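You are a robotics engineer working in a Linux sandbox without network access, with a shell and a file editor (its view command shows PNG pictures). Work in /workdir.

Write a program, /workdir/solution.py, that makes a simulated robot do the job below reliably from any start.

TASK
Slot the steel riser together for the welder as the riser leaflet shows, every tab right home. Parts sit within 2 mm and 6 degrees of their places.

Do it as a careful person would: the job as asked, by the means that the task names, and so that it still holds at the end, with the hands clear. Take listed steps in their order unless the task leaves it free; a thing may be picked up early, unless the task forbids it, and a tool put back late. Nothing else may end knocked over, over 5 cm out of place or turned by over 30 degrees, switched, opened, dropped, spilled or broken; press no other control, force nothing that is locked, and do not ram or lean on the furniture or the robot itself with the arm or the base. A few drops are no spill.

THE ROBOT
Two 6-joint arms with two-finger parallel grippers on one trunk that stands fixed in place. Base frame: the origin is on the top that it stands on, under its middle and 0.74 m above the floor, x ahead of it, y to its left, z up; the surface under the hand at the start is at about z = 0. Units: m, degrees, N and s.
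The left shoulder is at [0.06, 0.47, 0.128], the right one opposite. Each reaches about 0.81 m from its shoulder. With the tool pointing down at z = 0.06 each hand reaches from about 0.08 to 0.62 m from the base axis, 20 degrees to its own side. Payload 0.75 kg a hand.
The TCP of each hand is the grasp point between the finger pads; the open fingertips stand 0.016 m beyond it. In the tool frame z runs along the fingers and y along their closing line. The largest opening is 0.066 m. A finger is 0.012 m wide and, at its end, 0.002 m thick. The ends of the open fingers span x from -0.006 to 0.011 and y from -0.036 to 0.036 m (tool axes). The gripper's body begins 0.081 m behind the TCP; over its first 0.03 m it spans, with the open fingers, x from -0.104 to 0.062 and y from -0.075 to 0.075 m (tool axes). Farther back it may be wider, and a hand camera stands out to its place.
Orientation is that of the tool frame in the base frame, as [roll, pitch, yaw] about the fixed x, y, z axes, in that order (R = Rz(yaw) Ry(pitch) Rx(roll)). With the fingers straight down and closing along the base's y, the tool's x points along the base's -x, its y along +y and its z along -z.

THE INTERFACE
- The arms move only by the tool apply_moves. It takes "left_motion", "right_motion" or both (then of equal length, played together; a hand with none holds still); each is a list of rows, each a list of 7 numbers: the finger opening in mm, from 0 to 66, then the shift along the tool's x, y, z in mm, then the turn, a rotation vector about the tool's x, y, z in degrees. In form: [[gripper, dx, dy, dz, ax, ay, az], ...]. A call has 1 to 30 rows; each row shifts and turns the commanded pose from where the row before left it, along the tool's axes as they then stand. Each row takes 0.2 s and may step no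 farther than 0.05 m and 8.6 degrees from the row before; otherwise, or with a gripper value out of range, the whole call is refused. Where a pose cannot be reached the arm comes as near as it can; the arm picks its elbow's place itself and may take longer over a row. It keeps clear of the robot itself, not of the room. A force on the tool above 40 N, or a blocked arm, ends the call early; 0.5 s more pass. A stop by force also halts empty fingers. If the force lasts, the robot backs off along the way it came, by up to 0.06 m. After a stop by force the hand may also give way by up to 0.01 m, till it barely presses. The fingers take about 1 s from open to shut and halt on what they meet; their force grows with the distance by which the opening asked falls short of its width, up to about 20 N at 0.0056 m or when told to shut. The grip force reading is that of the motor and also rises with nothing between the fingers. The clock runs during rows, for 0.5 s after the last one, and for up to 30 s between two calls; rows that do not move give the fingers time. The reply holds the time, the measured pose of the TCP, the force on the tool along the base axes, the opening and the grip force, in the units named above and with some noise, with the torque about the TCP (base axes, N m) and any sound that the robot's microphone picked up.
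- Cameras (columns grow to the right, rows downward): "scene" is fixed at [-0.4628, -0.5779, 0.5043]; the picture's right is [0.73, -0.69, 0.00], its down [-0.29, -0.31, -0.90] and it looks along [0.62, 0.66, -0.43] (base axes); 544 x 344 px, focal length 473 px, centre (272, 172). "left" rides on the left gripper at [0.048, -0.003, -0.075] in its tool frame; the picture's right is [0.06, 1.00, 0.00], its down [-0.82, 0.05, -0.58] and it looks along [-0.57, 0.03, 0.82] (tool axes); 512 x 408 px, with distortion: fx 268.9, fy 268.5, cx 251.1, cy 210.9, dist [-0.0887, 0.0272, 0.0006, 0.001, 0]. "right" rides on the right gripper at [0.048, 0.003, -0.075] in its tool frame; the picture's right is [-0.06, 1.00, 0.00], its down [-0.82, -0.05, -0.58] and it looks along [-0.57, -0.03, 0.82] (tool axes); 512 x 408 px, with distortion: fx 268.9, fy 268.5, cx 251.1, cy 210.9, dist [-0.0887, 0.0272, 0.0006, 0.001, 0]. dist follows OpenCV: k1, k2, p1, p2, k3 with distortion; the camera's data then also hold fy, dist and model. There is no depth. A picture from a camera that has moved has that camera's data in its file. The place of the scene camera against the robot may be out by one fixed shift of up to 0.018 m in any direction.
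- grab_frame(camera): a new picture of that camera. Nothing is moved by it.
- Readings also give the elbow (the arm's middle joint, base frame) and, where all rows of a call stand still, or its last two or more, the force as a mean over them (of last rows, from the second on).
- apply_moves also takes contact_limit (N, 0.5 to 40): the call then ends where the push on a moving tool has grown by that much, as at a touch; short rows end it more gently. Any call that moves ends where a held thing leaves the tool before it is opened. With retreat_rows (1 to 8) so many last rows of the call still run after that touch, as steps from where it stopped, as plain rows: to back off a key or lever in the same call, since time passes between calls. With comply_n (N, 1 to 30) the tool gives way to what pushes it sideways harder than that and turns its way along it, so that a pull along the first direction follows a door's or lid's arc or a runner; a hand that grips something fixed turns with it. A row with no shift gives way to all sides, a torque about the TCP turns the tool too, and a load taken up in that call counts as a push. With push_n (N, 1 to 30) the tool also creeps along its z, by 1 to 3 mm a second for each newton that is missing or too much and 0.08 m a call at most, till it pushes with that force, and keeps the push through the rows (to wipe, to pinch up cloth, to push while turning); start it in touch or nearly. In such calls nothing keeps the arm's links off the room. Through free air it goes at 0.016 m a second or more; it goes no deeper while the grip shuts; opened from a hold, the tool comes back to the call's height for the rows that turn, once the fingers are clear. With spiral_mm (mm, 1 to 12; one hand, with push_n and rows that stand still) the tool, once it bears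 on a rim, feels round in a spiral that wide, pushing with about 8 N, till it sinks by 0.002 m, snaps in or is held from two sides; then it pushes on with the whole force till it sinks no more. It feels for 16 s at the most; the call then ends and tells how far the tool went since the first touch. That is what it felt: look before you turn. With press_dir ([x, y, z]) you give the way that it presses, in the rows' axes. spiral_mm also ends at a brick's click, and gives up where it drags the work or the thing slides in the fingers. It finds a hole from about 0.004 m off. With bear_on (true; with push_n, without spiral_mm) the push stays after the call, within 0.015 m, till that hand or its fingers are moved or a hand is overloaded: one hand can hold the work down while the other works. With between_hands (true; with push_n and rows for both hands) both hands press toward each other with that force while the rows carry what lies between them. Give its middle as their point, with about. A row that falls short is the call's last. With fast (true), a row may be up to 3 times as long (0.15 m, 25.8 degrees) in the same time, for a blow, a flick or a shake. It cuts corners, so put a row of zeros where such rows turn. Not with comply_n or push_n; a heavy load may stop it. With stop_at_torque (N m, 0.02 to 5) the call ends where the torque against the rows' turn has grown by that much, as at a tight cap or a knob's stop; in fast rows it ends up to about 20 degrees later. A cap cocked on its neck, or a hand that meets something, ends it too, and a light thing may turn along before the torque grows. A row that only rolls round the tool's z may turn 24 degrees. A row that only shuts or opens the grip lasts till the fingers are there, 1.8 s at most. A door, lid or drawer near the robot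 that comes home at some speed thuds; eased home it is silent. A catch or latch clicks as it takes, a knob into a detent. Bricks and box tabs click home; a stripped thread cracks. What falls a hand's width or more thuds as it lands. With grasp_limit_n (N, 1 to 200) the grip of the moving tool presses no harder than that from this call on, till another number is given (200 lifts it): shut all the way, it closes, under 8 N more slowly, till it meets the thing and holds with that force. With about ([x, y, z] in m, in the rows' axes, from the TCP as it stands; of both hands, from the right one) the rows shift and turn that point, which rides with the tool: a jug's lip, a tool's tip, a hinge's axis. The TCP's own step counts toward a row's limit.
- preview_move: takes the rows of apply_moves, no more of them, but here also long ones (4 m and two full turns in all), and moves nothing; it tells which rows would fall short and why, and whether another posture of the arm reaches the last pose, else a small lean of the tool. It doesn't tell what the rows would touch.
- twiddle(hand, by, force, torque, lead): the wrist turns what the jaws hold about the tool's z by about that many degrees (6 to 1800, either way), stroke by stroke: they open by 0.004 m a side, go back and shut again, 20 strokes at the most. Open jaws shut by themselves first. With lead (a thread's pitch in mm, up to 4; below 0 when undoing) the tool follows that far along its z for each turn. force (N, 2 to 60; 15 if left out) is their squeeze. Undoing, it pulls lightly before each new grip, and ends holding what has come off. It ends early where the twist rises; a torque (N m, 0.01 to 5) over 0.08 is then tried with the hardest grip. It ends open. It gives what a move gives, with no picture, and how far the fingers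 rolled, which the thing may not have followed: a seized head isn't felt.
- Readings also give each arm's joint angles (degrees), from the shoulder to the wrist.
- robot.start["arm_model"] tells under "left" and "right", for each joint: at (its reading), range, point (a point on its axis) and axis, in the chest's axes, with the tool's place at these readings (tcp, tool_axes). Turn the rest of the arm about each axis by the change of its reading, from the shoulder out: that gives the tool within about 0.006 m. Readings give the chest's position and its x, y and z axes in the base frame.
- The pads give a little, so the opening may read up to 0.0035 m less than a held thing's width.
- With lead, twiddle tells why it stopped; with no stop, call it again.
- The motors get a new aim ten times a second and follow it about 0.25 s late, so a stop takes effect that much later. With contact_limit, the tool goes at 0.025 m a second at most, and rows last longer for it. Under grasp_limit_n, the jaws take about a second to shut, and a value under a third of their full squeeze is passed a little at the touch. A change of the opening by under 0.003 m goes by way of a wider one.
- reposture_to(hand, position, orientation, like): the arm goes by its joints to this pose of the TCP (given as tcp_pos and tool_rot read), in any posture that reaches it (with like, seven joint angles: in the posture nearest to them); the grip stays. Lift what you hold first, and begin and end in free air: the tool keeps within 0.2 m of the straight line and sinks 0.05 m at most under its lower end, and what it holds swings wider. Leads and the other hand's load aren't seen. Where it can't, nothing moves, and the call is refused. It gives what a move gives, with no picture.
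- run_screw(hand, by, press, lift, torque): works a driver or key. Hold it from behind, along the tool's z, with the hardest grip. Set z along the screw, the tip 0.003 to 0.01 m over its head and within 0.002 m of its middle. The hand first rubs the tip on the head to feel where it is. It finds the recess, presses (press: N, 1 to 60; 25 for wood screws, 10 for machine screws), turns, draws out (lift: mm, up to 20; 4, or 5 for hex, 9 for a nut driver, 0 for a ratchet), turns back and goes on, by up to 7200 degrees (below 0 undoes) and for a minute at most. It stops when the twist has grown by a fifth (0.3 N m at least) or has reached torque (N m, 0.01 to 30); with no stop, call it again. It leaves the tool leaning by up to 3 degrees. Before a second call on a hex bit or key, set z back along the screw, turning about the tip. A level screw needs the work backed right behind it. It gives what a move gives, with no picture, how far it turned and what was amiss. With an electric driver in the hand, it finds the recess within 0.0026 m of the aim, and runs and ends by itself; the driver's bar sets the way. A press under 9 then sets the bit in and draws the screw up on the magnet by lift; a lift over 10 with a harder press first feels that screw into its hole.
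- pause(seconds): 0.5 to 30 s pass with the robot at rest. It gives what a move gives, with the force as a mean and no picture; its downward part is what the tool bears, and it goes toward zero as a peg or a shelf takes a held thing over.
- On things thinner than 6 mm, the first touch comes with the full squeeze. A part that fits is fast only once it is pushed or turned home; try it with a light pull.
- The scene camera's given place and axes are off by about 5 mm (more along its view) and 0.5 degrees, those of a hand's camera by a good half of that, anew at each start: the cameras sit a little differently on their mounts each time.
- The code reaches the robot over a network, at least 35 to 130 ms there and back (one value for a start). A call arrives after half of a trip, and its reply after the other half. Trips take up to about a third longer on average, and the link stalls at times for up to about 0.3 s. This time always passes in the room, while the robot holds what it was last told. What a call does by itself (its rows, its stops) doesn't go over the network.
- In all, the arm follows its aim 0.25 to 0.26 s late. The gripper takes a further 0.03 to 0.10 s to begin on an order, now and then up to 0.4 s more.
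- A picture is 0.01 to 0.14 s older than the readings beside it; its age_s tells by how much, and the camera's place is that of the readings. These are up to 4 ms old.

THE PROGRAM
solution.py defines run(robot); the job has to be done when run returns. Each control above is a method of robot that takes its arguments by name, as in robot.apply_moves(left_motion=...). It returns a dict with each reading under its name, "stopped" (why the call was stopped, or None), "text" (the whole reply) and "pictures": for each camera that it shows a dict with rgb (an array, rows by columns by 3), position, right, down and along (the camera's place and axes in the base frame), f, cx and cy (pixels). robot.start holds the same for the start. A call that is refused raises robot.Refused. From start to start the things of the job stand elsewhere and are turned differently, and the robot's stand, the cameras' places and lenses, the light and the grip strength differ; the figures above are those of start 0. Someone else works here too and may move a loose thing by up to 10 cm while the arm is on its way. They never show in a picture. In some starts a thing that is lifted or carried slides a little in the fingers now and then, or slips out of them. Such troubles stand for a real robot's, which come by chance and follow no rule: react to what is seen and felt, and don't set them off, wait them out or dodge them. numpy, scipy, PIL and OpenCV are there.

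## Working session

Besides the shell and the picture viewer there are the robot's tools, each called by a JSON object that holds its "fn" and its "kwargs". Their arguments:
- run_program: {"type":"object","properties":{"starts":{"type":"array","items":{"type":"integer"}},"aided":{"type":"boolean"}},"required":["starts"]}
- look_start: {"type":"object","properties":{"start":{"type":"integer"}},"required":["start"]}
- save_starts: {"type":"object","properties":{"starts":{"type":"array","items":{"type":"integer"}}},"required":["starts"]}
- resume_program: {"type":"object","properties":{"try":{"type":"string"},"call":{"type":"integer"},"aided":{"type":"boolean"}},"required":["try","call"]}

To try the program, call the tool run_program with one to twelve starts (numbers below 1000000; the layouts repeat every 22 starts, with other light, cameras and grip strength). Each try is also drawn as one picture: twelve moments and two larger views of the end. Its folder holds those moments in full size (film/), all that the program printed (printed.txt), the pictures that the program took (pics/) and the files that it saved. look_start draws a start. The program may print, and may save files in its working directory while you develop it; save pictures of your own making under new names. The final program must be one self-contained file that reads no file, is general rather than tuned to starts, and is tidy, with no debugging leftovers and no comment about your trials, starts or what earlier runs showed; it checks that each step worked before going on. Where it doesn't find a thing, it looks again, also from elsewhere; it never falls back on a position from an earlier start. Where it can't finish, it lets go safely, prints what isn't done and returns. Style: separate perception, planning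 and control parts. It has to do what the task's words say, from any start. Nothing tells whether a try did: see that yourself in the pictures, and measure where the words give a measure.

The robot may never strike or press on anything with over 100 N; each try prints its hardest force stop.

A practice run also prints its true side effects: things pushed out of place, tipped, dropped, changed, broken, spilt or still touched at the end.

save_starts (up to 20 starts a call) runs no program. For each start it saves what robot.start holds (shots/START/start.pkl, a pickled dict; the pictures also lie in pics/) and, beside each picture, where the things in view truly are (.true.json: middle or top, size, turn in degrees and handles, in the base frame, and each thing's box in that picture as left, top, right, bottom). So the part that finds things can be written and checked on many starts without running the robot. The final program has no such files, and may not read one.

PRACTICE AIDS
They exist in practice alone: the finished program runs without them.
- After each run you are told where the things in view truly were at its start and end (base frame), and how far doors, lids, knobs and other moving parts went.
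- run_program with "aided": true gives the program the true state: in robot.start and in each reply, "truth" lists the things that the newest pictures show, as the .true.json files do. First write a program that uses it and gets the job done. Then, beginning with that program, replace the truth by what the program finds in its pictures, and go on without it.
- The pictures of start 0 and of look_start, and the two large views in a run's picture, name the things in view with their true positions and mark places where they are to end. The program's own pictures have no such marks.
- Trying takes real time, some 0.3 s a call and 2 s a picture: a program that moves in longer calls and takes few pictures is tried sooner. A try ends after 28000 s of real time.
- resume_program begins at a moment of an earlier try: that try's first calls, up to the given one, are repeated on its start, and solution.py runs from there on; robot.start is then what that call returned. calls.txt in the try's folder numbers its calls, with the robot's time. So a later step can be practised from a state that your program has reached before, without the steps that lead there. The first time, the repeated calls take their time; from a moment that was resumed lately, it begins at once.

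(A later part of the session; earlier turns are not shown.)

```bash
cd /workdir && cat src/a_geometry.py src/b_solids.py src/c_parts.py
```

```text
import contextlib
import copy
import dataclasses
import functools
import itertools
import re

import cv2
import numpy as np
from scipy.optimize import linear_sum_assignment
from scipy.spatial import ConvexHull, KDTree
from scipy.spatial.transform import Rotation

# ======================================================================================
# Geometry. Lengths are in mm, poses are 4 x 4 matrices, twists are (mm, radians).
# ======================================================================================

DEG = np.pi / 180
UP = np.array([0.0, 0.0, 1.0])


def pose(position=(0, 0, 0), rotation=None):
    T = np.eye(4)
    T[:3, 3] = position
    if rotation is not None:
        T[:3, :3] = rotation
    return T


def shift(x=0.0, y=0.0, z=0.0):
    return pose((x, y, z))


def rotation_of(vector):
    return cv2.Rodrigues(np.asarray(vector, float))[0]


def vector_of(rotation):
    return Rotation.from_matrix(rotation[:3, :3]).as_rotvec()


def turn(axis, degrees):
    return pose(rotation=rotation_of(np.eye(3)["xyz".index(axis)] * degrees * DEG))


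def inv(T):
    return pose(-T[:3, :3].T @ T[:3, 3], T[:3, :3].T)


def apply(T, points):
    return np.asarray(points, float) @ T[:3, :3].T + T[:3, 3]


def from_twist(twist):
    return pose(twist[:3], rotation_of(twist[3:]))


def to_twist(T):
    return np.concatenate([T[:3, 3], vector_of(T)])


def adjoint(T):
    R, (x, y, z) = T[:3, :3], T[:3, 3]
    A = np.zeros((6, 6))
    A[:3, :3] = A[3:, 3:] = R
    A[:3, 3:] = np.array([[0, -z, y], [z, 0, -x], [-y, x, 0]]) @ R
    return A


def adjoint_points(points):
    """For each of some points of a body, how it moves with the body's twist."""
    return np.array([adjoint(pose(-point))[:3] for point in points])


def spread(mm, degrees):
    """Standard deviations of a twist; each argument is one number or three."""
    return np.concatenate([np.broadcast_to(mm, 3), np.broadcast_to(degrees, 3) * DEG]).astype(float)


def about(frame, sigma):
    """The covariance of a body's twist, given standard deviations in a frame that is fixed to it."""
    return adjoint(frame) @ np.diag(sigma**2) @ adjoint(frame).T


def unit(v):
    return v / np.maximum(np.linalg.norm(v, axis=-1, keepdims=True), 1e-12)


def wrap(degrees, period=360.0):
    return (degrees + period / 2) % period - period / 2


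def heading(T):
    return np.degrees(np.arctan2(T[1, 0], T[0, 0]))


def lean(T):
    """Angle in degrees between a pose's z axis and the vertical."""
    return np.degrees(np.arccos(np.clip(T[2, 2], -1, 1)))


def gap(A, B):
    """Distance (mm) and angle (degrees) between two poses."""
    twist = to_twist(inv(A) @ B)
    return np.linalg.norm(twist[:3]), np.linalg.norm(twist[3:]) / DEG


def blend(A, B, share):
    return pose(A[:3, 3] + share * (B[:3, 3] - A[:3, 3]), A[:3, :3] @ rotation_of(share * vector_of(inv(A) @ B)))


# ======================================================================================
# Solids: they give their edges as seen from an eye, and tell which sight lines they block.
# ======================================================================================

CELL = 0.25


def box_span(low, high, points, eye):
    """How far from each point its line to the eye enters a box, and how far it leaves it."""
    way = unit(eye - points)
    way[np.abs(way) < 1e-9] = 1e-9
    a, b = (low - points) / way, (high - points) / way
    return np.maximum(np.minimum(a, b).max(1), 0.6), np.minimum(np.maximum(a, b).min(1), np.linalg.norm(eye - points, axis=1))


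class Solid:
    """A solid given by a bounding box and an inside test, both in its own frame."""

    def __init__(self, low, high, frame):
        self.low, self.high = np.array(low, float), np.array(high, float)
        self.frame = np.eye(4) if frame is None else frame

    def blocks(self, points, eye):
        """Which of the points does the solid hide from the eye?"""
        back = inv(self.frame)
        points, eye = apply(back, points), apply(back, eye)
        first, last = box_span(self.low, self.high, points, eye)
        hidden = np.zeros(len(points), bool)
        k = np.flatnonzero(last > first)
        if len(k):
            t = first[k, None] + (last - first)[k, None] * np.linspace(0.01, 0.99, 20)
            hidden[k] = self.inside(points[k, None] + t[..., None] * unit(eye - points[k])[:, None]).any(1)
        return hidden

    def paint(self, loops):
        """Raster of a section (first loop solid, the others holes), a little undersize."""
        self.corner = loops[0].min(0) - 1
        size = np.ceil((loops[0].max(0) + 1 - self.corner) / CELL).astype(int)
        section = np.zeros(size[::-1], np.uint8)
        for i, loop in enumerate(loops):
            cv2.fillPoly(section, [np.round((loop - self.corner) / CELL * 16).astype(np.int32)], int(i == 0), shift=4)
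        self.section = cv2.erode(section, np.ones((3, 3), np.uint8)).astype(bool)

    def in_section(self, u, v):
        i = np.clip(np.round((v - self.corner[1]) / CELL).astype(int), 0, self.section.shape[0] - 1)
        j = np.clip(np.round((u - self.corner[0]) / CELL).astype(int), 0, self.section.shape[1] - 1)
        return self.section[i, j]

    def edges(self, eye):
        """Points on the edges that face the eye, their directions, and whether they are contours."""
        local = apply(inv(self.frame), eye)
        points, along, one, other = self.creases(local)
        sight = unit(local - points)
        a, b = (sight * one).sum(1), (sight * other).sum(1)
        keep = np.maximum(a, b) > 0.02
        contour = np.minimum(a, b) < 0.02
        return apply(self.frame, points[keep]), along[keep] @ self.frame[:3, :3].T, contour[keep]


def along_line(a, b, step, margin=0.8):
    length = np.linalg.norm(b - a)
    if length < 2 * margin + 0.2:
        return ((a + b) / 2)[None]
    count = max(1, int(round((length - 2 * margin) / step)))
    return a + (margin + (np.arange(count) + 0.5) / count * (length - 2 * margin))[:, None] * (b - a) / length


class Prism(Solid):
    """An outline in x and y, with holes, drawn out from z0 to z1. The holes' mouths may be bevelled."""

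    def __init__(self, outline, z0, z1, holes=(), frame=None, step=2.0, outline_step=None, bevel=0.0):
        loops = [np.array(loop, float) for loop in (outline, *holes)]
        super().__init__([*loops[0].min(0), z0 + 0.15], [*loops[0].max(0), z1 - 0.15], frame)
        self.paint(loops)
        self.hulls = [Hull(apply(self.frame, [(*corner, z) for corner in loops[0] for z in (z0, z1)]))]
        rows = []
        for i, loop in enumerate(loops):
            area = np.sum(loop[:, 0] * np.roll(loop[:, 1], -1) - loop[:, 1] * np.roll(loop[:, 0], -1))
            loop = loop if (area > 0) == (i == 0) else loop[::-1]
            ways = np.pad(unit(np.roll(loop, -1, 0) - loop), ((0, 0), (0, 1)))
            outward = np.cross(ways, UP)
            pitch = outline_step if i == 0 and outline_step else step
            for k, (a, b) in enumerate(zip(loop, np.roll(loop, -1, 0))):
                for z, face in ((z0, -UP), (z1, UP)):
                    wall, slope = outward[k], unit(outward[k] + face)
                    rims = [(-bevel * wall, slope, face), (-bevel * face, wall, slope)] if i and bevel else [(0, wall, face)]
                    rows += [(p + off, ways[k], *faces) for off, *faces in rims for p in along_line(np.append(a, z), np.append(b, z), pitch)]
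                if np.cross(ways[k - 1], ways[k])[2] > 0.4:
                    rows += [(p, UP, outward[k - 1], outward[k]) for p in along_line(np.append(a, z0), np.append(a, z1), step)]
        self.rows = [np.array(column) for column in zip(*rows)]

    def inside(self, p):
        return self.in_section(p[..., 0], p[..., 1])

    def creases(self, eye):
        return self.rows


class Turned(Solid):
    """A profile of (radius, z), running anticlockwise, turned about the z axis."""

    def __init__(self, profile, frame=None, step=1.5):
        self.profile = profile = np.array(profile, float)
        radius = profile[:, 0].max()
        super().__init__([-radius, -radius, profile[:, 1].min()], [radius, radius, profile[:, 1].max()], frame)
        self.paint([np.where(profile == [0, np.inf], -1.0, profile)])
        self.hulls = [Hull(apply(self.frame, [(*corner, z) for r, z in profile for corner in circle(0, 0, 2 * r, 10)]))]
        self.step = step
        ways = unit(np.roll(profile, -1, 0) - profile)
        self.outward = np.stack([ways[:, 1], -ways[:, 0]], 1)
        rows = []
        for k, (r, z) in enumerate(profile):
            if r > 0.5 and ways[k - 1, 0] * ways[k, 1] - ways[k - 1, 1] * ways[k, 0] > 0.25:
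                for angle in np.linspace(0, 2 * np.pi, int(2 * np.pi * r / step), endpoint=False):
                    out = np.array([np.cos(angle), np.sin(angle), 0])
                    faces = [n[0] * out + n[1] * UP for n in (self.outward[k - 1], self.outward[k])]
                    rows.append((r * out + z * UP, np.cross(UP, out), *faces))
        self.rows = [np.array(column) for column in zip(*rows)]

    def inside(self, p):
        return self.in_section(np.hypot(p[..., 0], p[..., 1]), p[..., 2])

    def creases(self, eye):
        rows = []
        bearing, distance = np.arctan2(eye[1], eye[0]), max(np.hypot(eye[0], eye[1]), 1e-6)
        for a, b, (nr, nz) in zip(self.profile, np.roll(self.profile, -1, 0), self.outward):
            cosine = (a[0] * nr + (a[1] - eye[2]) * nz) / (distance * nr) if nr > 0.3 else 2
            for angle in bearing + np.array([-1, 1]) * np.arccos(cosine) if abs(cosine) < 1 else ():
                out = np.array([np.cos(angle), np.sin(angle), 0])
                start, end = a[0] * out + a[1] * UP, b[0] * out + b[1] * UP
                rows += [(p, unit(end - start), unit(eye - p), unit(p - eye)) for p in along_line(start, end, self.step)]
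        if not rows:
            return self.rows
        return [np.concatenate([fixed, np.array(new)]) for fixed, new in zip(self.rows, zip(*rows))]


class Hull:
    """A convex body that hides things and must be kept clear of."""

    def __init__(self, corners):
        hull = ConvexHull(np.array(corners, float))
        self.corners, self.faces = hull.points[hull.vertices], hull.points[hull.simplices]
        self.planes = np.unique(hull.equations.round(6), axis=0)
        self.hulls = [self]

    def blocks(self, points, eye):
        height = points @ self.planes[:, :3].T + self.planes[:, 3]
        slope = (eye - points) @ self.planes[:, :3].T
        slope[np.abs(slope) < 1e-9] = 1e-9
        t = -height / slope
        first = np.maximum(np.where(slope < 0, t, -np.inf).max(1), 0)
        last = np.minimum(np.where(slope > 0, t, np.inf).min(1), 1)
        return last > first

    def distances(self, points):
        """At least how far the points are from the hull; below zero inside."""
        return (points @ self.planes[:, :3].T + self.planes[:, 3]).max(1)

    def skin(self, pitch):
        """Points spread over the surface."""
        points = []
        for face in self.faces:
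            count = int(np.linalg.norm(face - np.roll(face, 1, 0), axis=1).max() / pitch * 2) + 1
            shares = [(i, j, count - i - j) for i in range(count + 1) for j in range(count + 1 - i)]
            points.append(np.array(shares) @ face / count)
        points = np.concatenate(points)
        return np.concatenate([self.corners, points[np.unique(np.round(points / pitch), axis=0, return_index=True)[1]]])


class Shape:
    """A rigid thing made of solids or of other shapes."""

    def __init__(self, *solids, frame=None):
        self.solids = solids
        self.frame = np.eye(4) if frame is None else frame
        self.hulls = [hull if frame is None else Hull(apply(frame, hull.corners)) for solid in solids for hull in solid.hulls]
        corners = np.concatenate([hull.corners for hull in self.hulls])
        self.bounds = corners.min(0), corners.max(0)

    def edges(self, eye):
        local = apply(inv(self.frame), eye)
        points, along, contour = (np.concatenate(column) for column in zip(*(solid.edges(local) for solid in self.solids)))
        return apply(self.frame, points), along @ self.frame[:3, :3].T, contour

    def blocks(self, points, eye):
        back = inv(self.frame)
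        hidden = np.zeros(len(points), bool)
        near = np.flatnonzero(np.greater(*box_span(*self.bounds, points, eye)[::-1]))
        for solid in self.solids if len(near) else ():
            hidden[near] |= solid.blocks(apply(back, points[near]), apply(back, eye))
        return hidden


def rectangle(x, y, width, height):
    return [(x + i * width / 2, y + j * height / 2) for i, j in ((-1, -1), (1, -1), (1, 1), (-1, 1))]


def circle(x, y, diameter, count=24):
    angles = np.linspace(0, 2 * np.pi, count, endpoint=False)
    return np.stack([np.cos(angles), np.sin(angles)], 1) * diameter / 2 / np.cos(np.pi / count) + (x, y)


def rounded(width, height, radius):
    angles = [(q, (q + share) * np.pi / 2) for q in range(4) for share in np.linspace(0, 1, 5)]
    centres = np.array([(1, 1), (-1, 1), (-1, -1), (1, -1)]) * (width / 2 - radius, height / 2 - radius)
    return [centres[q] + radius * np.array([np.cos(a), np.sin(a)]) for q, a in angles]


def mirrored(half):
    """A whole outline from its half on the side of positive x."""
    return list(half) + [(-x, y) for x, y in half[::-1] if x > 0]


def block(x, y, width, depth, z0, z1, holes=(), step=3.0):
    return Prism(rectangle(x, y, width, depth), z0, z1, holes, step=step)


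def rod(start, end, radius):
    start, end = np.array(start, float), np.array(end, float)
    across = np.linalg.svd((end - start)[None])[2][1:]
    return Hull([centre + corner @ across for centre in (start, end) for corner in circle(0, 0, 2 * radius, 10)])


# ======================================================================================
# The kit, as drawn on the leaflet and measured on the parts. A part's origin is the middle
# of the face or shoulder that it sits on; flat parts stand in their own x-z plane.
# ======================================================================================


def plate(outline, holes=(), pieces=()):
    """A flat part; convex pieces may stand for it where clearance is reckoned."""
    prism = Prism(outline, -3, 3, holes, turn("x", 90), 1.6)
    prism.hulls = [Hull([(x, y, z) for x, z in piece for y in (-3, 3)]) for piece in pieces] or prism.hulls
    return Shape(prism)


def tab(x, width):
    half = [(width / 2, 0), (width / 2, -9.2), (width / 2 - 1.3, -10.5)]
    return [(x - u, z) for u, z in half] + [(x + u, z) for u, z in half[::-1]]


def collar(bore, spigot, radius, height):
    return Shape(Turned([(bore, -spigot), (6.5, -spigot), (8, 1.5 - spigot), (8, 0), (radius, 0), (radius, height),
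                         (bore + 1, height), (bore, height - 1)]))


SOLE = Shape(Prism(rounded(190, 128, 8), -12, 0, outline_step=4, holes=[
    *(rectangle(x, y, 15.3, 7.3) for x in (-13, 13) for y in (-17, 17)),
    *(rectangle(0, y, 7.3, 19.3) for y in (-36, 36)),
    *(rectangle(x, y, 7.3, 17.3) for x in (-30, 30) for y in (-38, 38)),
    *(circle(x, 0, 17.2) for x in (-74, 74))]))
SOLE_TOP = 12.0

BUSH = collar(5.1, 10, 13, 12)
BOSS = collar(4.9, 8, 15, 20)
PILOT = Shape(Turned([(0, -11), (3.4, -11), (4.5, -9.9), (4.5, 0), (9, 0), (9, 10), (5, 10), (5, 18.5), (1.3, 28), (0, 28)], step=1.2))
GUSSET = plate([(-15, 0), *tab(0, 18), (15, 0), (15, 12), (-4.5, 46), (-15, 46)])
CHEEK = plate(mirrored([*tab(13, 14), (54, 0), (54, 60), (50, 60), (50, 67.5), (48.7, 69), (41.3, 69), (40, 67.5), (40, 60),
                        (36.1, 60), (33.6, 56), (33.6, 30), (26.4, 30), (26.4, 56), (23.9, 60)]), [circle(0, 32, 24)],
              [mirrored([(20, -10.5), (54, 0), (54, 60)]), rectangle(-45, 64.5, 10, 9), rectangle(45, 64.5, 10, 9)])
WEB = plate(mirrored([(10.9, 0), (13.4, 5), (13.4, 30.5), (20.6, 30.5), (20.6, 5), (23.1, 0), *tab(38, 16), (52, 0), (52, 14), (28, 60)]))
TOP = Shape(Prism(rounded(119.6, 55.6, 5.5), 0, 8, outline_step=2.5, bevel=1, holes=[
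    circle(0, 0, 16.8), *(rectangle(x, y, 11.3, 7.1) for x in (-45, 45) for y in (-17.2, 17.2))]))

PLATE_RACK = Shape(block(0, 0, 170, 130, 0, 5), *(block(x + side, 0, 5, 110, 5, 16, step=7) for x in (-69, -23, 23, 69) for side in (-6.2, 6.2)))
BUSH_RACK = Shape(block(0, 0, 170, 190, 0, 5), block(0, -66, 170, 48, 5, 17, [circle(x, -66, 17.2, 16) for x in (-56, -4, 52)]),
                  block(52, 2, 40, 40, 5, 17, [circle(52, 2, 10, 12)]), *(block(x, 66, 8, 40, 5, 17, step=6) for x in (-38, 6)),
                  *(block(x + side, 2, 5, 36, 5, 16, step=6) for x in (-62, -16) for side in (-6.2, 6.2)))
LEAFLET = Shape(Prism(rectangle(0, 148, 420, 296), -3, 0, frame=turn("x", 63), step=10))


@dataclasses.dataclass(eq=False)
class Kind:
    """One kind of part: its look, where it goes, and how to hold it."""

    name: str
    shape: Shape
    mass: float
    turns: tuple  # the turns about its z axis that leave it the same
    seats: list  # in the sole plate's frame
    gates: tuple  # the heights over its seat at which it has to enter something
    width: float  # across the pads
    grips: tuple  # points (x, z) between the pads, the usual one first
    depth: float  # how far the fingertips reach past such a point
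    rolls: tuple  # the turns about its x axis with which it may lie or lean after a fall
    pinches: tuple  # where it can be taken once it has tipped over: x, z, slope of the closing line, width, finger opening
    past: float = 2.3  # how far the fingertips then reach past its middle
    pitches: tuple = ()  # the turns about its y axis with which it may lean
    rests_on: "Kind" = None  # what locates it, if not the sole plate
    inward: float = 0.0  # how far toward the middle it keeps while it passes its neighbours

    def __post_init__(self):
        self.round, self.thin = len(self.turns) > 2, self.width < 10
        self.spins = (0,) if len(self.turns) > 1 else (0, 180)
        self.height = self.shape.bounds[1][2]
        self.middle = self.grips[0][1] * UP if self.round else np.mean(self.shape.bounds, 0)
        self.skin = np.concatenate([hull.skin(8) for hull in self.shape.hulls])

    def at_rest(self, attitude):
        """Its pose on a level at the origin when it is turned as in some pose."""
        centred = pose(rotation=attitude[:3, :3]) @ shift(*-self.middle)
        lying = self.round and abs(attitude[2, 2]) < 0.01
        return shift(0, 0, self.width / 2 if lying else -apply(centred, self.skin)[:, 2].min()) @ centred

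    def postures(self, tip, step=20, axis="x"):
        """Its poses on a level at the origin when it is tipped about one of its axes and turned in steps."""
        yaws = [0] if self.round and tip % 180 == 0 else range(0, 360, step)
        return [self.at_rest(turn("z", yaw) @ turn(axis, tip)) for yaw in yaws]


ANY_TURN = tuple(range(0, 360, 15))
ACROSS = turn("z", 90)
TOPPLED = (30, 50, 70, 90, 105)

BUSHES = Kind("short bush", BUSH, 0.05, ANY_TURN, [shift(x) for x in (-74, 74)], gates=(10,),
              width=26, grips=((0, 9),), depth=7.3, rolls=(60, 90, 180), pinches=((0, 1, 90, 22, 32),), past=6.5)
GUSSETS = Kind("gusset", GUSSET, 0.06, (0,), [turn("z", yaw) @ shift(36) for yaw in (90, -90)], gates=(10.5,),
               width=6, grips=((-6, 30),), depth=9, rolls=(*TOPPLED, *np.negative(TOPPLED)),
               pinches=((0, 10, 0, 30, 42), (-6, 17.75, 90, 56.5, 66), (0, -8, 0, 18, 28)))
CHEEKS = Kind("cheek plate", CHEEK, 0.28, (0, 180), [shift(0, y) for y in (-17, 17)], gates=(10.5,),
              width=6, grips=((0, 54), (-16, 54), (16, 54)), depth=6, rolls=TOPPLED,
              pinches=((0, 42, 0, 52.8, 56.2), (0, 51, 90, 18, 28)), inward=4.0)
WEBS = Kind("cross web", WEB, 0.22, (0, 180), [shift(x) @ ACROSS for x in (-30, 30)], gates=(60, 30, 10.5),
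            width=6, grips=((-1.3, 55),), depth=6, rolls=TOPPLED, pinches=((0, 19, 0, 26.8, 30.2), (0, 30, 90, 60, 66)))
TOPS = Kind("top plate", TOP, 0.39, (0, 180), [shift(0, 0, 60)], gates=(9,),
            width=56, grips=((0, 4), (0, 9), *itertools.product((-13, 13, -26, 26, -42, 42), (4, 9))), depth=8, rolls=(0, 15, 35, 60, 82),
            pinches=tuple((x, 4, 90, 8, 16) for x in (0, -18, 18, -40, 40)), past=-16, pitches=(18, 40), rests_on=CHEEKS)
BOSSES = Kind("tall boss", BOSS, 0.11, ANY_TURN, [shift(0, 0, 68)], gates=(8,),
              width=30, grips=((0, 13),), depth=9, rolls=(45, 90, 180), pinches=((0, 6, 90, 28, 38),), past=6.5, rests_on=TOPS)
PILOTS = Kind("brass pilot", PILOT, 0.035, ANY_TURN, [shift(0, 0, 88)], gates=(11,),
              width=18, grips=((0, 7.5),), depth=5.8, rolls=(90,), pinches=((0, 8.5, 90, 39, 49),), past=6.5, rests_on=BOSSES)

LEAFLET_ORDER = (BUSHES, GUSSETS, CHEEKS, WEBS, TOPS, BOSSES, PILOTS)
ROUND_KINDS = [kind for kind in LEAFLET_ORDER if kind.round]

RACKS = {
    "plate rack": (PLATE_RACK, [(kind, shift(x, 0, 16) @ ACROSS) for kind, x in ((CHEEKS, -69), (CHEEKS, -23), (WEBS, 23), (WEBS, 69))]),
    "bush rack": (BUSH_RACK, [(GUSSETS, shift(x, 2, 16) @ ACROSS) for x in (-62, -16)] + [(TOPS, shift(-16, 66, 17))])}

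# ======================================================================================
# The hand, in the tool frame.
# ======================================================================================

OPEN = 66.0
FINGERTIP = 16.0
PAD_MIDDLE = 3.0
PAD_HALF_WIDTH = 6.0
PADS = shift(PAD_MIDDLE, 0, FINGERTIP - 6)
FINGER_SECTIONS = ((FINGERTIP, -2.5, 9, 0, 2.5), (0, -9.2, 12.8, 0, 10), (-40, -26, 25, 3, 27), (-60, -32, 32, 4, 31))


def box_corners(x, y, z):
    return np.array(list(itertools.product(x, y, z)), float)


@functools.lru_cache(None)
def fingers(opening):
    one = np.concatenate([box_corners((x0, x1), (opening / 2 + y0, opening / 2 + y1), (z,)) for z, x0, x1, y0, y1 in FINGER_SECTIONS])
    return Shape(Hull(one), Hull(one * (1, -1, 1)))


@functools.lru_cache(None)
def whole_hand(opening):
    """Fingers, carriages, rail, camera, bracket and wrist."""
    boxes = [((-33, 33), (-opening / 2 - 34, opening / 2 + 34), (-81, -58)), ((-36, 38), (-75, 75), (-111, -81)),
             ((35, 64), (-24, 24), (-115, -68)), ((-104, -30), (-26, 26), (-160, -85)), ((-40, 40), (-40, 40), (-225, -111))]
    return Shape(fingers(opening), *(Hull(box_corners(*box)) for box in boxes))


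@functools.lru_cache(None)
def hand_skin(opening):
    return np.concatenate([hull.skin(5 if k < 2 else 16) for k, hull in enumerate(whole_hand(opening).hulls)])
```

```bash
cd /workdir && cat src/d_fitting.py src/e_kinematics.py
```

```text
# ======================================================================================
# Perception: laying the edges of known shapes on the edges in pictures.
# ======================================================================================


class Body:
    """Something with a pose, and with a shape if it can be seen."""

    def __init__(self, name, shape=None, at=None, halo=0.0):
        self.name, self.shape = name, shape
        self.halo = halo  # how much wider a berth it is given than other things
        self.pose = np.eye(4) if at is None else at

    def blocks(self, points, eye):
        back = inv(self.pose)
        return self.shape.blocks(apply(back, points), apply(back, eye))


class View:
    """A picture with its lens and the best known pose of its camera (x right, y down, z ahead)."""

    def __init__(self, picture):
        self.rgb = np.asarray(picture["rgb"])
        self.smooth = cv2.GaussianBlur(self.rgb.astype(np.float32), (0, 0), 0.6)
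        self.focal = np.array([picture["f"], picture.get("fy", picture["f"])], float)
        self.centre = np.array([picture["cx"], picture["cy"]], float)
        self.dist = np.array(picture.get("dist", np.zeros(5)), float)
        self.size = np.array(self.rgb.shape[1::-1])
        axes = np.stack([picture[name] for name in ("right", "down", "along")], 1)
        self.pose = pose(np.array(picture["position"]) * 1000, Rotation.from_matrix(axes).as_matrix())
        self.clear = np.ones(self.rgb.shape[:2], bool)
        self.screens, self.maps = [], {}

    @property
    def eye(self):
        return self.pose[:3, 3]

    def imagined(self, at):
        """The same camera in another pose, with nothing in front of it."""
        view = copy.copy(self)
        view.pose, view.screens = at, []
        return view

    def lens(self, x, y, z):
        z = np.maximum(z, 1.0)
        x, y = np.clip(x / z, -2, 2), np.clip(y / z, -2, 2)
        (k1, k2, p1, p2, k3), (fx, fy), (cx, cy) = self.dist.tolist(), self.focal.tolist(), self.centre.tolist()
        r2 = x * x + y * y
        gain = 1 + r2 * (k1 + r2 * (k2 + r2 * k3)) + 2 * p1 * y + 2 * p2 * x
        return (x * gain + p2 * r2) * fx + cx, (y * gain + p1 * r2) * fy + cy

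    def pixels(self, local):
        return np.stack(self.lens(*np.moveaxis(local, -1, 0)), -1)

    def project(self, points):
        return self.pixels(apply(inv(self.pose), points))

    def frames(self, points, border=4):
        """Which points lie within the picture's frame?"""
        local = apply(inv(self.pose), points)
        px = self.pixels(local)
        return (local[:, 2] > 20) & np.all((px > border) & (px < self.size - 1 - border), axis=1)

    def shows(self, points, border=4):
        """Which points lie in the picture and not behind a hand?"""
        shown = self.frames(points, border)
        for screen in self.screens:
            shown[shown] = ~screen.blocks(apply(inv(self.pose), points[shown]), np.zeros(3))
        return shown

    def screen_off(self, shape, at):
        """Take note of something in front of the camera, such as fingers."""
        self.screens.append(Body("screen", shape, inv(self.pose) @ at))

    def blank(self, shape, at):
        """Leave a shape's whole area out of searches."""
        clear, shares = self.clear.astype(np.uint8), np.linspace(0, 1, 12)[:, None, None, None]
        for hull in shape.hulls:
            local = apply(inv(self.pose) @ at, (shares * hull.faces + (1 - shares) * np.roll(hull.faces, 1, 1)).reshape(-1, 3))
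            local = local[(local[:, 2] > 5) & (np.abs(local[:, :2]).max(1) < 1.6 * local[:, 2])]
            if len(local) > 2:
                cv2.fillConvexPoly(clear, cv2.convexHull(np.round(self.pixels(local)).astype(np.int32)), 0)
        self.clear, self.maps = clear.astype(bool), {}

    def discount(self, bodies, scenery):
        """Leave the edges of known bodies out of searches."""
        clear = self.clear.astype(np.uint8)
        for body in bodies:
            points, along, _ = world_edges(self, [body], scenery, 5000)
            shown = self.frames(points, -10)
            ends = np.stack([self.project(points[shown] + reach * along[shown]) for reach in (-3, 3)], 1)
            cv2.polylines(clear, np.round(ends).astype(np.int32), False, 0, 4)
        self.clear, self.maps = clear.astype(bool), {}

    def colours(self, pixels):
        flat = np.asarray(pixels, np.float32).reshape(-1, pixels.shape[-2], 2)
        values = cv2.remap(self.smooth, flat, None, cv2.INTER_LINEAR, borderMode=cv2.BORDER_REPLICATE)
        return values.reshape(*pixels.shape[:-1], 3)

    def edge_maps(self, slack):
        """For eight directions, how much (in percent) each pixel speaks for an edge across it; with a blank border."""
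        if slack not in self.maps:
            gx, gy = (cv2.Sobel(self.smooth, -1, i, 1 - i) / 8 for i in (1, 0))
            xx, yy, xy = (gx * gx).mean(2), (gy * gy).mean(2), (gx * gy).mean(2)
            strength = edge_strength(np.sqrt(xx + yy), self.smooth.mean(2)) * self.clear
            bearing = np.arctan2(2 * xy, xx - yy) / 2
            disc = cv2.getStructuringElement(cv2.MORPH_ELLIPSE, (2 * int(slack / 2) + 1,) * 2)
            layers = [(strength * np.maximum(np.cos(2 * (bearing - k * np.pi / 8)), 0) ** 3).astype(np.float32) for k in range(8)]
            layers = np.stack([cv2.GaussianBlur(cv2.dilate(layer, disc), (0, 0), 0.4 * slack) for layer in layers])
            percent = np.round(100 * (layers - 0.5 * np.roll(layers, 4, 0) - 0.1) * self.clear)
            self.maps[slack] = np.pad(percent.astype(np.int8), ((0, 0), (1, 1), (1, 1)))
        return self.maps[slack]


def edge_strength(slope, brightness):
    """From 0 for grain to 1 for a plain edge."""
    ratio = (slope / (1.3 + 0.022 * brightness)) ** 2
    return ratio / (1 + ratio)


class Sighting:
    """The edges of one body that one view should show, and the picture edges near them."""

    STEP = 0.5

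    def __init__(self, view, body, others):
        self.view, self.body = view, body
        points, along, contour = body.shape.edges(apply(inv(body.pose), view.eye))
        world = apply(body.pose, points)
        keep = np.flatnonzero(view.shows(world))
        for other in [body] + [other for other in others if other is not body]:
            if len(keep):
                keep = keep[~other.blocks(world[keep], view.eye)]
        self.points, self.contour = points[keep], contour[keep]
        self.px = view.project(world[keep])
        run = view.project(apply(body.pose, self.points + along[keep])) - self.px
        self.run = unit(run)
        self.normal = self.run[:, ::-1] * (1, -1)
        self.weight = np.clip(np.linalg.norm(run, axis=1) / 1.2, 0, 1) * np.where(self.contour, 1.0, 0.7)
        pairs = KDTree(self.px).query_pairs(5, output_type="ndarray")
        i, j = np.concatenate([pairs, pairs[:, ::-1]]).T
        across, beyond = (np.abs(((self.px[j] - self.px[i]) * way[i]).sum(1)) for way in (self.normal, self.run))
        beside = (beyond < 3.5) & (across > 0.6) & (across < 3.5) & (np.abs((self.run[i] * self.run[j]).sum(1)) > 0.97)
        self.blurred = np.zeros(len(keep))  # how far off a parallel edge is that runs into this one
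        np.maximum.at(self.blurred, i[beside], across[beside])

    def __len__(self):
        return len(self.points)

    def measure(self, reach):
        """Find the strongest picture edges within reach (pixels) across each model edge."""
        offsets = np.arange(-reach - 1.5, reach + 1.6, self.STEP)
        lines = self.px[:, None, None] + offsets[:, None] * self.normal[:, None, None] + np.array([-1.2, 0, 1.2])[:, None, None] * self.run[:, None, None]
        profile = self.view.colours(lines).mean(1)
        slope = np.sqrt(((profile[:, 2:] - profile[:, :-2]) ** 2).mean(2)) / (2 * self.STEP)
        before, middle, after = slope[:, :-2], slope[:, 1:-1], slope[:, 2:]
        strength = edge_strength(middle, profile[:, 2:-2].mean(2)) * ((middle > before) & (middle >= after))
        place = offsets[2:-2] + self.STEP * np.clip((before - after) / np.minimum(2 * (before - 2 * middle + after), -1e-6), -0.5, 0.5)
        best = np.argsort(-strength, axis=1)[:, :4]
        self.found, self.strength = np.take_along_axis(place, best, 1), np.take_along_axis(strength, best, 1)

    def residuals(self, scale):
        """Distances to the likeliest picture edges, how well each is borne out, and the points in camera axes."""
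        local = apply(inv(self.view.pose) @ self.body.pose, self.points)
        errors = ((self.view.pixels(local) - self.px) * self.normal).sum(1)[:, None] - self.found
        likelihood = self.strength * np.exp(-0.5 * errors**2 / (scale**2 + (self.blurred[:, None] / 2) ** 2))
        support = likelihood.max(1)
        share = likelihood / np.maximum(likelihood.sum(1, keepdims=True), 1e-9)
        return (errors * share).sum(1), support, local

    def slopes(self, local):
        """How the residuals change with a twist of the camera and of the body."""
        scaled = self.normal * self.view.focal / local[:, 2:]
        gradient = np.hstack([scaled, -(scaled * local[:, :2]).sum(1, keepdims=True) / local[:, 2:]])
        turned = gradient @ (inv(self.view.pose) @ self.body.pose)[:3, :3]
        return -np.hstack([gradient, np.cross(local, gradient)]), np.hstack([turned, np.cross(self.points, turned)])

    def foreseen_doubt(self):
        """The covariance of the body's twist if the picture showed all of these edges."""
        slope = self.slopes(apply(inv(self.view.pose) @ self.body.pose, self.points))[1]
        slope *= (np.sqrt(self.weight) / np.hypot(Fit.EDGE_NOISE, self.blurred))[:, None]
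        return np.linalg.inv(slope.T @ slope + np.diag(spread(3, 3) ** -2))


class Fit:
    """Least squares over the poses of cameras and bodies, from picture edges and from what was known before."""

    EDGE_NOISE = 0.9

    def __init__(self, free, scenery=()):
        self.free, self.scenery = list(free), list(scenery)
        self.pairs, self.ties = [], []

    def look(self, view, bodies):
        self.pairs += [(view, body) for body in bodies]
        return self

    def tie(self, body, sigma, expected=None, to=None):
        """Hold a pose near what is expected (its present value by default), in the world or relative to another."""
        if expected is None:
            expected = body.pose.copy() if to is None else inv(to.pose) @ body.pose
        self.ties.append((body, to, expected, np.diag(1 / sigma) if sigma.ndim == 1 else np.linalg.cholesky(np.linalg.inv(sigma)).T))
        return self

    def add(self, residual, *terms):
        J = np.zeros((len(residual), 6 * len(self.free)))
        for owner, slope in terms:
            if owner in self.free:
                J[:, 6 * self.free.index(owner):][:, :6] += slope
        self.information += J.T @ J
        self.gradient += J.T @ residual

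    def solve(self, reaches=(5, 3, 2)):
        for reach in reaches:
            self.sightings = [s for s in (Sighting(view, body, self.scenery) for view, body in self.pairs) if len(s)]
            for sighting in self.sightings:
                sighting.measure(reach)
            for scale in np.geomspace(0.6 * reach, max(0.25 * reach, 0.7), 7):
                self.step(scale)
        self.covariance = np.linalg.inv(self.information)
        return self

    def step(self, scale):
        self.information, self.gradient = np.eye(6 * len(self.free)) * 1e-6, np.zeros(6 * len(self.free))
        for sighting in self.sightings:
            error, support, local = sighting.residuals(scale)
            noise = np.hypot(max(self.EDGE_NOISE, scale), sighting.blurred)
            weight = np.sqrt(support * sighting.weight) / noise
            of_camera, of_body = sighting.slopes(local)
            self.add(error * weight, (sighting.view, of_camera * weight[:, None]), (sighting.body, of_body * weight[:, None]))
        for body, to, expected, root in self.ties:
            relative = body.pose if to is None else inv(to.pose) @ body.pose
            off = inv(expected) @ relative
            slope = root @ np.block([[off[:3, :3], np.zeros((3, 3))], [np.zeros((3, 3)), np.eye(3)]])
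            self.add(root @ to_twist(off), (body, slope), (to, -slope @ adjoint(inv(relative))))
        for owner, twist in zip(self.free, -np.linalg.solve(self.information, self.gradient).reshape(-1, 6)):
            owner.pose = owner.pose @ from_twist(twist)

    def doubt(self, owner):
        k = 6 * self.free.index(owner)
        return self.covariance[k:k + 6, k:k + 6]

    def agreement(self, view=None, body=None):
        """The share of model edges borne out, and how many there are, for one view, one body or all."""
        chosen = [s for s in self.sightings if view in (None, s.view) and body in (None, s.body)]
        count = sum(s.weight.sum() for s in chosen)
        borne_out = sum((s.residuals(0.9)[1] * s.weight).sum() for s in chosen)
        return borne_out / max(count, 1.0), count


def scores(view, edges, poses, slack):
    """How well edges (points, directions, weights), moved by each of many poses, match a view; 0 if out of sight."""
    points, runs, weights = (np.asarray(column, np.float32) for column in edges)
    maps, result = view.edge_maps(slack), []
    for batch in np.array_split((inv(view.pose) @ poses).astype(np.float32), 1 + len(poses) * len(points) // 60000):
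        x, y, z = (batch[:, :3, :3] @ points.T + batch[:, :3, 3:]).transpose(1, 0, 2)
        dx, dy, dz = (batch[:, :3, :3] @ runs.T).transpose(1, 0, 2)
        layer = (np.arctan2(dy * z - y * dz, dx * z - x * dz) * (8 / np.pi) + 12.5).astype(int) % 8
        column, row = (np.clip(values + 1.5, 0, size + 1).astype(int) for values, size in zip(view.lens(x, y, z), view.size))
        result.append(maps[layer, row, column].astype(np.float32) @ weights)
    return np.concatenate(result) / max(weights.sum(), 1.0) / 100


def grid(*axes):
    """Poses for all combinations of (x, y, z, roll, pitch, yaw); each axis is 0 or (reach, step), in mm or degrees."""
    values = [np.arange(-round(a[0] / a[1]), round(a[0] / a[1]) + 1) * a[1] if a else [0.0] for a in axes]
    twists = np.stack(np.meshgrid(*values, indexing="ij"), -1).reshape(-1, 6)
    poses = np.tile(np.eye(4), (len(twists), 1, 1))
    poses[:, :3, 3] = twists[:, :3]
    poses[:, :3, :3] = Rotation.from_rotvec(twists[:, 3:] * DEG).as_matrix()
    return poses


def world_edges(view, bodies, scenery=(), most=200):
    """An even choice of the edges of some bodies that an eye can see, in the world: points, directions, weights."""
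    rows = []
    for body in bodies:
        points, along, contour = body.shape.edges(apply(inv(body.pose), view.eye))
        rows.append((apply(body.pose, points), along @ body.pose[:3, :3].T, np.where(contour, 1.0, 0.7)))
    points, along, weights = (np.concatenate(column) for column in zip(*rows))
    keep = thinned(np.arange(len(points)), 2 * most)
    for other in dict.fromkeys([*bodies, *scenery]):
        keep = keep[~other.blocks(points[keep], view.eye)]
    keep = thinned(keep, most)
    foreshortening = np.linalg.norm(np.cross(along[keep], unit(points[keep] - view.eye)), axis=1)
    return points[keep], along[keep], weights[keep] * foreshortening


def thinned(indices, most):
    return indices[np.linspace(0, len(indices) - 1, min(most, len(indices))).astype(int)]


def best_apart(poses, values, points, count, apart):
    """The best poses that place some points at least so many mm apart from one another."""
    order = np.argsort(-values)[:3000]
    placed = points @ poses[order, :3, :3].transpose(0, 2, 1) + poses[order, None, :3, 3]
    chosen, free = [], np.ones(len(order), bool)
    while free.any() and len(chosen) < count:
        k = free.argmax()
        chosen.append(poses[order[k]])
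        free &= np.linalg.norm(placed - placed[k], axis=2).mean(1) > apart
    return chosen


# ======================================================================================
# Perception of the arms themselves: where a hand truly is when its motors give a reading.
# ======================================================================================


class Chain:
    """The joints of one arm as its motors see them."""

    def __init__(self, model, chest):
        self.moving = [k for k, (low, high) in enumerate(model["range"]) if high > low]
        self.at = np.array(model["at"])[self.moving] * DEG
        self.limits = np.array(model["range"])[self.moving] * DEG
        self.points = np.array(model["point"])[self.moving] * 1000 + chest
        self.axes = unit(np.array(model["axis"])[self.moving])
        axes = Rotation.from_matrix(np.array(model["tool_axes"]).T).as_matrix()
        self.tool = pose(np.array(model["tcp"]) * 1000 + chest, axes)

    def layout(self, q):
        """The tool's pose, and a point on and the direction of each joint's axis."""
        T, points, axes = np.eye(4), [], []
        for point, axis, angle in zip(self.points, self.axes, q - self.at):
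            R = rotation_of(axis * angle)
            T = T @ pose(point - R @ point, R)
            points.append(apply(T, point))
            axes.append(T[:3, :3] @ axis)
        return T @ self.tool, np.array(points), np.array(axes)

    def forward(self, q):
        return self.layout(q)[0]

    def jacobian(self, q):
        tool, points, axes = self.layout(q)
        return tool, np.vstack([(np.cross(axes, tool[:3, 3] - points) @ tool[:3, :3]).T, (axes @ tool[:3, :3]).T])

    def inverse(self, T, seed):
        """Joint angles near the seed that give a pose, or None."""
        q = np.array(seed, float)
        for _ in range(40):
            tool, J = self.jacobian(q)
            step = np.linalg.lstsq(J, to_twist(inv(tool) @ T), rcond=None)[0]
            if np.abs(step).max() < 1e-5:
                return q + step
            q += step * min(1.0, 0.35 / np.abs(step).max())
        return None

    def posture(self, T):
        """The joint angles for a pose with the elbow up and the wrist unflipped, or None."""
        wrist = (T @ inv(self.tool) @ pose(self.points[4]))[:3, 3] - self.points[1]
        if np.linalg.norm(wrist) > np.linalg.norm(np.diff(self.points[[1, 2, 4]], axis=0), axis=1).sum() - 12:
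            return None
        seed = np.array([0, 10, 70, 0, 90, 0]) * DEG
        ahead = self.layout(seed)[1][4] - self.points[1]
        seed[0] = self.axes[0, 2] * wrap((np.arctan2(wrist[1], wrist[0]) - np.arctan2(ahead[1], ahead[0])) / DEG) * DEG
        tool, J = self.jacobian(seed)
        seed[5] = J[5, 5] * heading(inv(tool) @ T) * DEG
        q = self.inverse(T, seed)
        return None if q is None else wrap(q, 2 * np.pi)

    def allows(self, q, margin=2 * DEG):
        return q is not None and bool(np.all((q > self.limits[:, 0] + margin) & (q < self.limits[:, 1] - margin)))

    def gravity(self, q, load):
        """Rough torques (N m) of the links' weight and a load (kg) about the joints."""
        tool, points, axes = self.layout(q)
        centres = np.array([(points[1] + points[2]) / 2, (points[2] + points[4]) / 2, apply(tool, (5, 0, -110)), tool[:3, 3]])
        masses = np.array([0.8, 0.7, 0.9, load]) * (np.array([1, 2, 5, 5]) >= np.arange(6)[:, None])
        return 9.81e-3 * np.einsum("jm,jmk,jk->j", masses, np.cross(centres - points[:, None], -UP), axes)


class ArmModel:
    """A chain with its errors: joint zeros, sag under weight, the foot's place and the camera's seat."""

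    SIGMA = np.concatenate([np.full(6, 3 * DEG), np.array([0.01, 0.1, 0.15, 0.5, 0.3, 0.01]) * DEG, [2.0, 2.0, 1.0], spread((2, 2, 4.5), 0.3)])

    def __init__(self, chain, mount):
        self.chain, self.mount = chain, mount
        self.errors = np.zeros(len(self.SIGMA))

    @property
    def seat(self):
        """The camera's pose in the tool frame."""
        return self.mount @ from_twist(self.errors[15:])

    def bend(self, q, load):
        return self.errors[:6] + self.errors[6:12] * self.chain.gravity(q, load)

    def tool(self, q, load=0.0):
        return pose(self.errors[12:15]) @ self.chain.forward(q + self.bend(q, load))

    def camera(self, q, load=0.0):
        """The camera's pose and how its twist changes with the errors."""
        tool, J = self.chain.jacobian(q + self.bend(q, load))
        camera = pose(self.errors[12:15]) @ tool @ self.seat
        J = adjoint(inv(self.seat)) @ J
        return camera, np.hstack([J, J * self.chain.gravity(q, load), np.vstack([camera[:3, :3].T, np.zeros((3, 3))]), np.eye(6)])

    def reading_for(self, tool, seed=None, load=0.0):
        """The joint readings at which the tool truly has a pose, or None if it is out of reach."""
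        tool = pose(-self.errors[12:15]) @ tool
        q = self.chain.posture(tool) if seed is None else self.chain.inverse(tool, seed)
        if q is not None:
            q = q - self.bend(q - self.errors[:6], load)
        return q if self.chain.allows(q) else None


class Calibration:
    """Fits both arms' errors and the sole plate's place to camera poses measured against that plate."""

    def __init__(self, models):
        self.models, self.records = models, []

    def add(self, model, q, seen, doubt):
        root = np.linalg.cholesky(np.linalg.inv(doubt + np.diag(spread(0.25, 0.06) ** 2))).T
        self.records.append((model, q, seen, root))

    def solve(self, sole):
        size = len(ArmModel.SIGMA)
        for _ in range(6):
            prior = 1 / np.concatenate([ArmModel.SIGMA] * len(self.models) + [[1e3, 1e3, 10]])
            rows, residuals = [np.diag(prior)], [prior * np.concatenate([m.errors for m in self.models] + [np.zeros(3)])]
            for model, q, seen, root in self.records:
                camera, slope = model.camera(q)
                J = np.zeros((6, len(prior)))
                J[:, size * self.models.index(model):][:, :size] = slope
                J[:, -3:] = -adjoint(inv(seen))[:, [0, 1, 5]]
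                residual = root @ to_twist(inv(sole.pose @ seen) @ camera)
                trust = (1 + residual @ residual / 40) ** -0.5
                rows.append(trust * root @ J)
                residuals.append(trust * residual)
            step = -np.linalg.lstsq(np.vstack(rows) / prior, np.concatenate(residuals), rcond=None)[0] / prior
            for k, model in enumerate(self.models):
                model.errors += step[size * k:][:size]
            sole.pose = sole.pose @ shift(*step[-3:-1]) @ turn("z", step[-1] / DEG)
```

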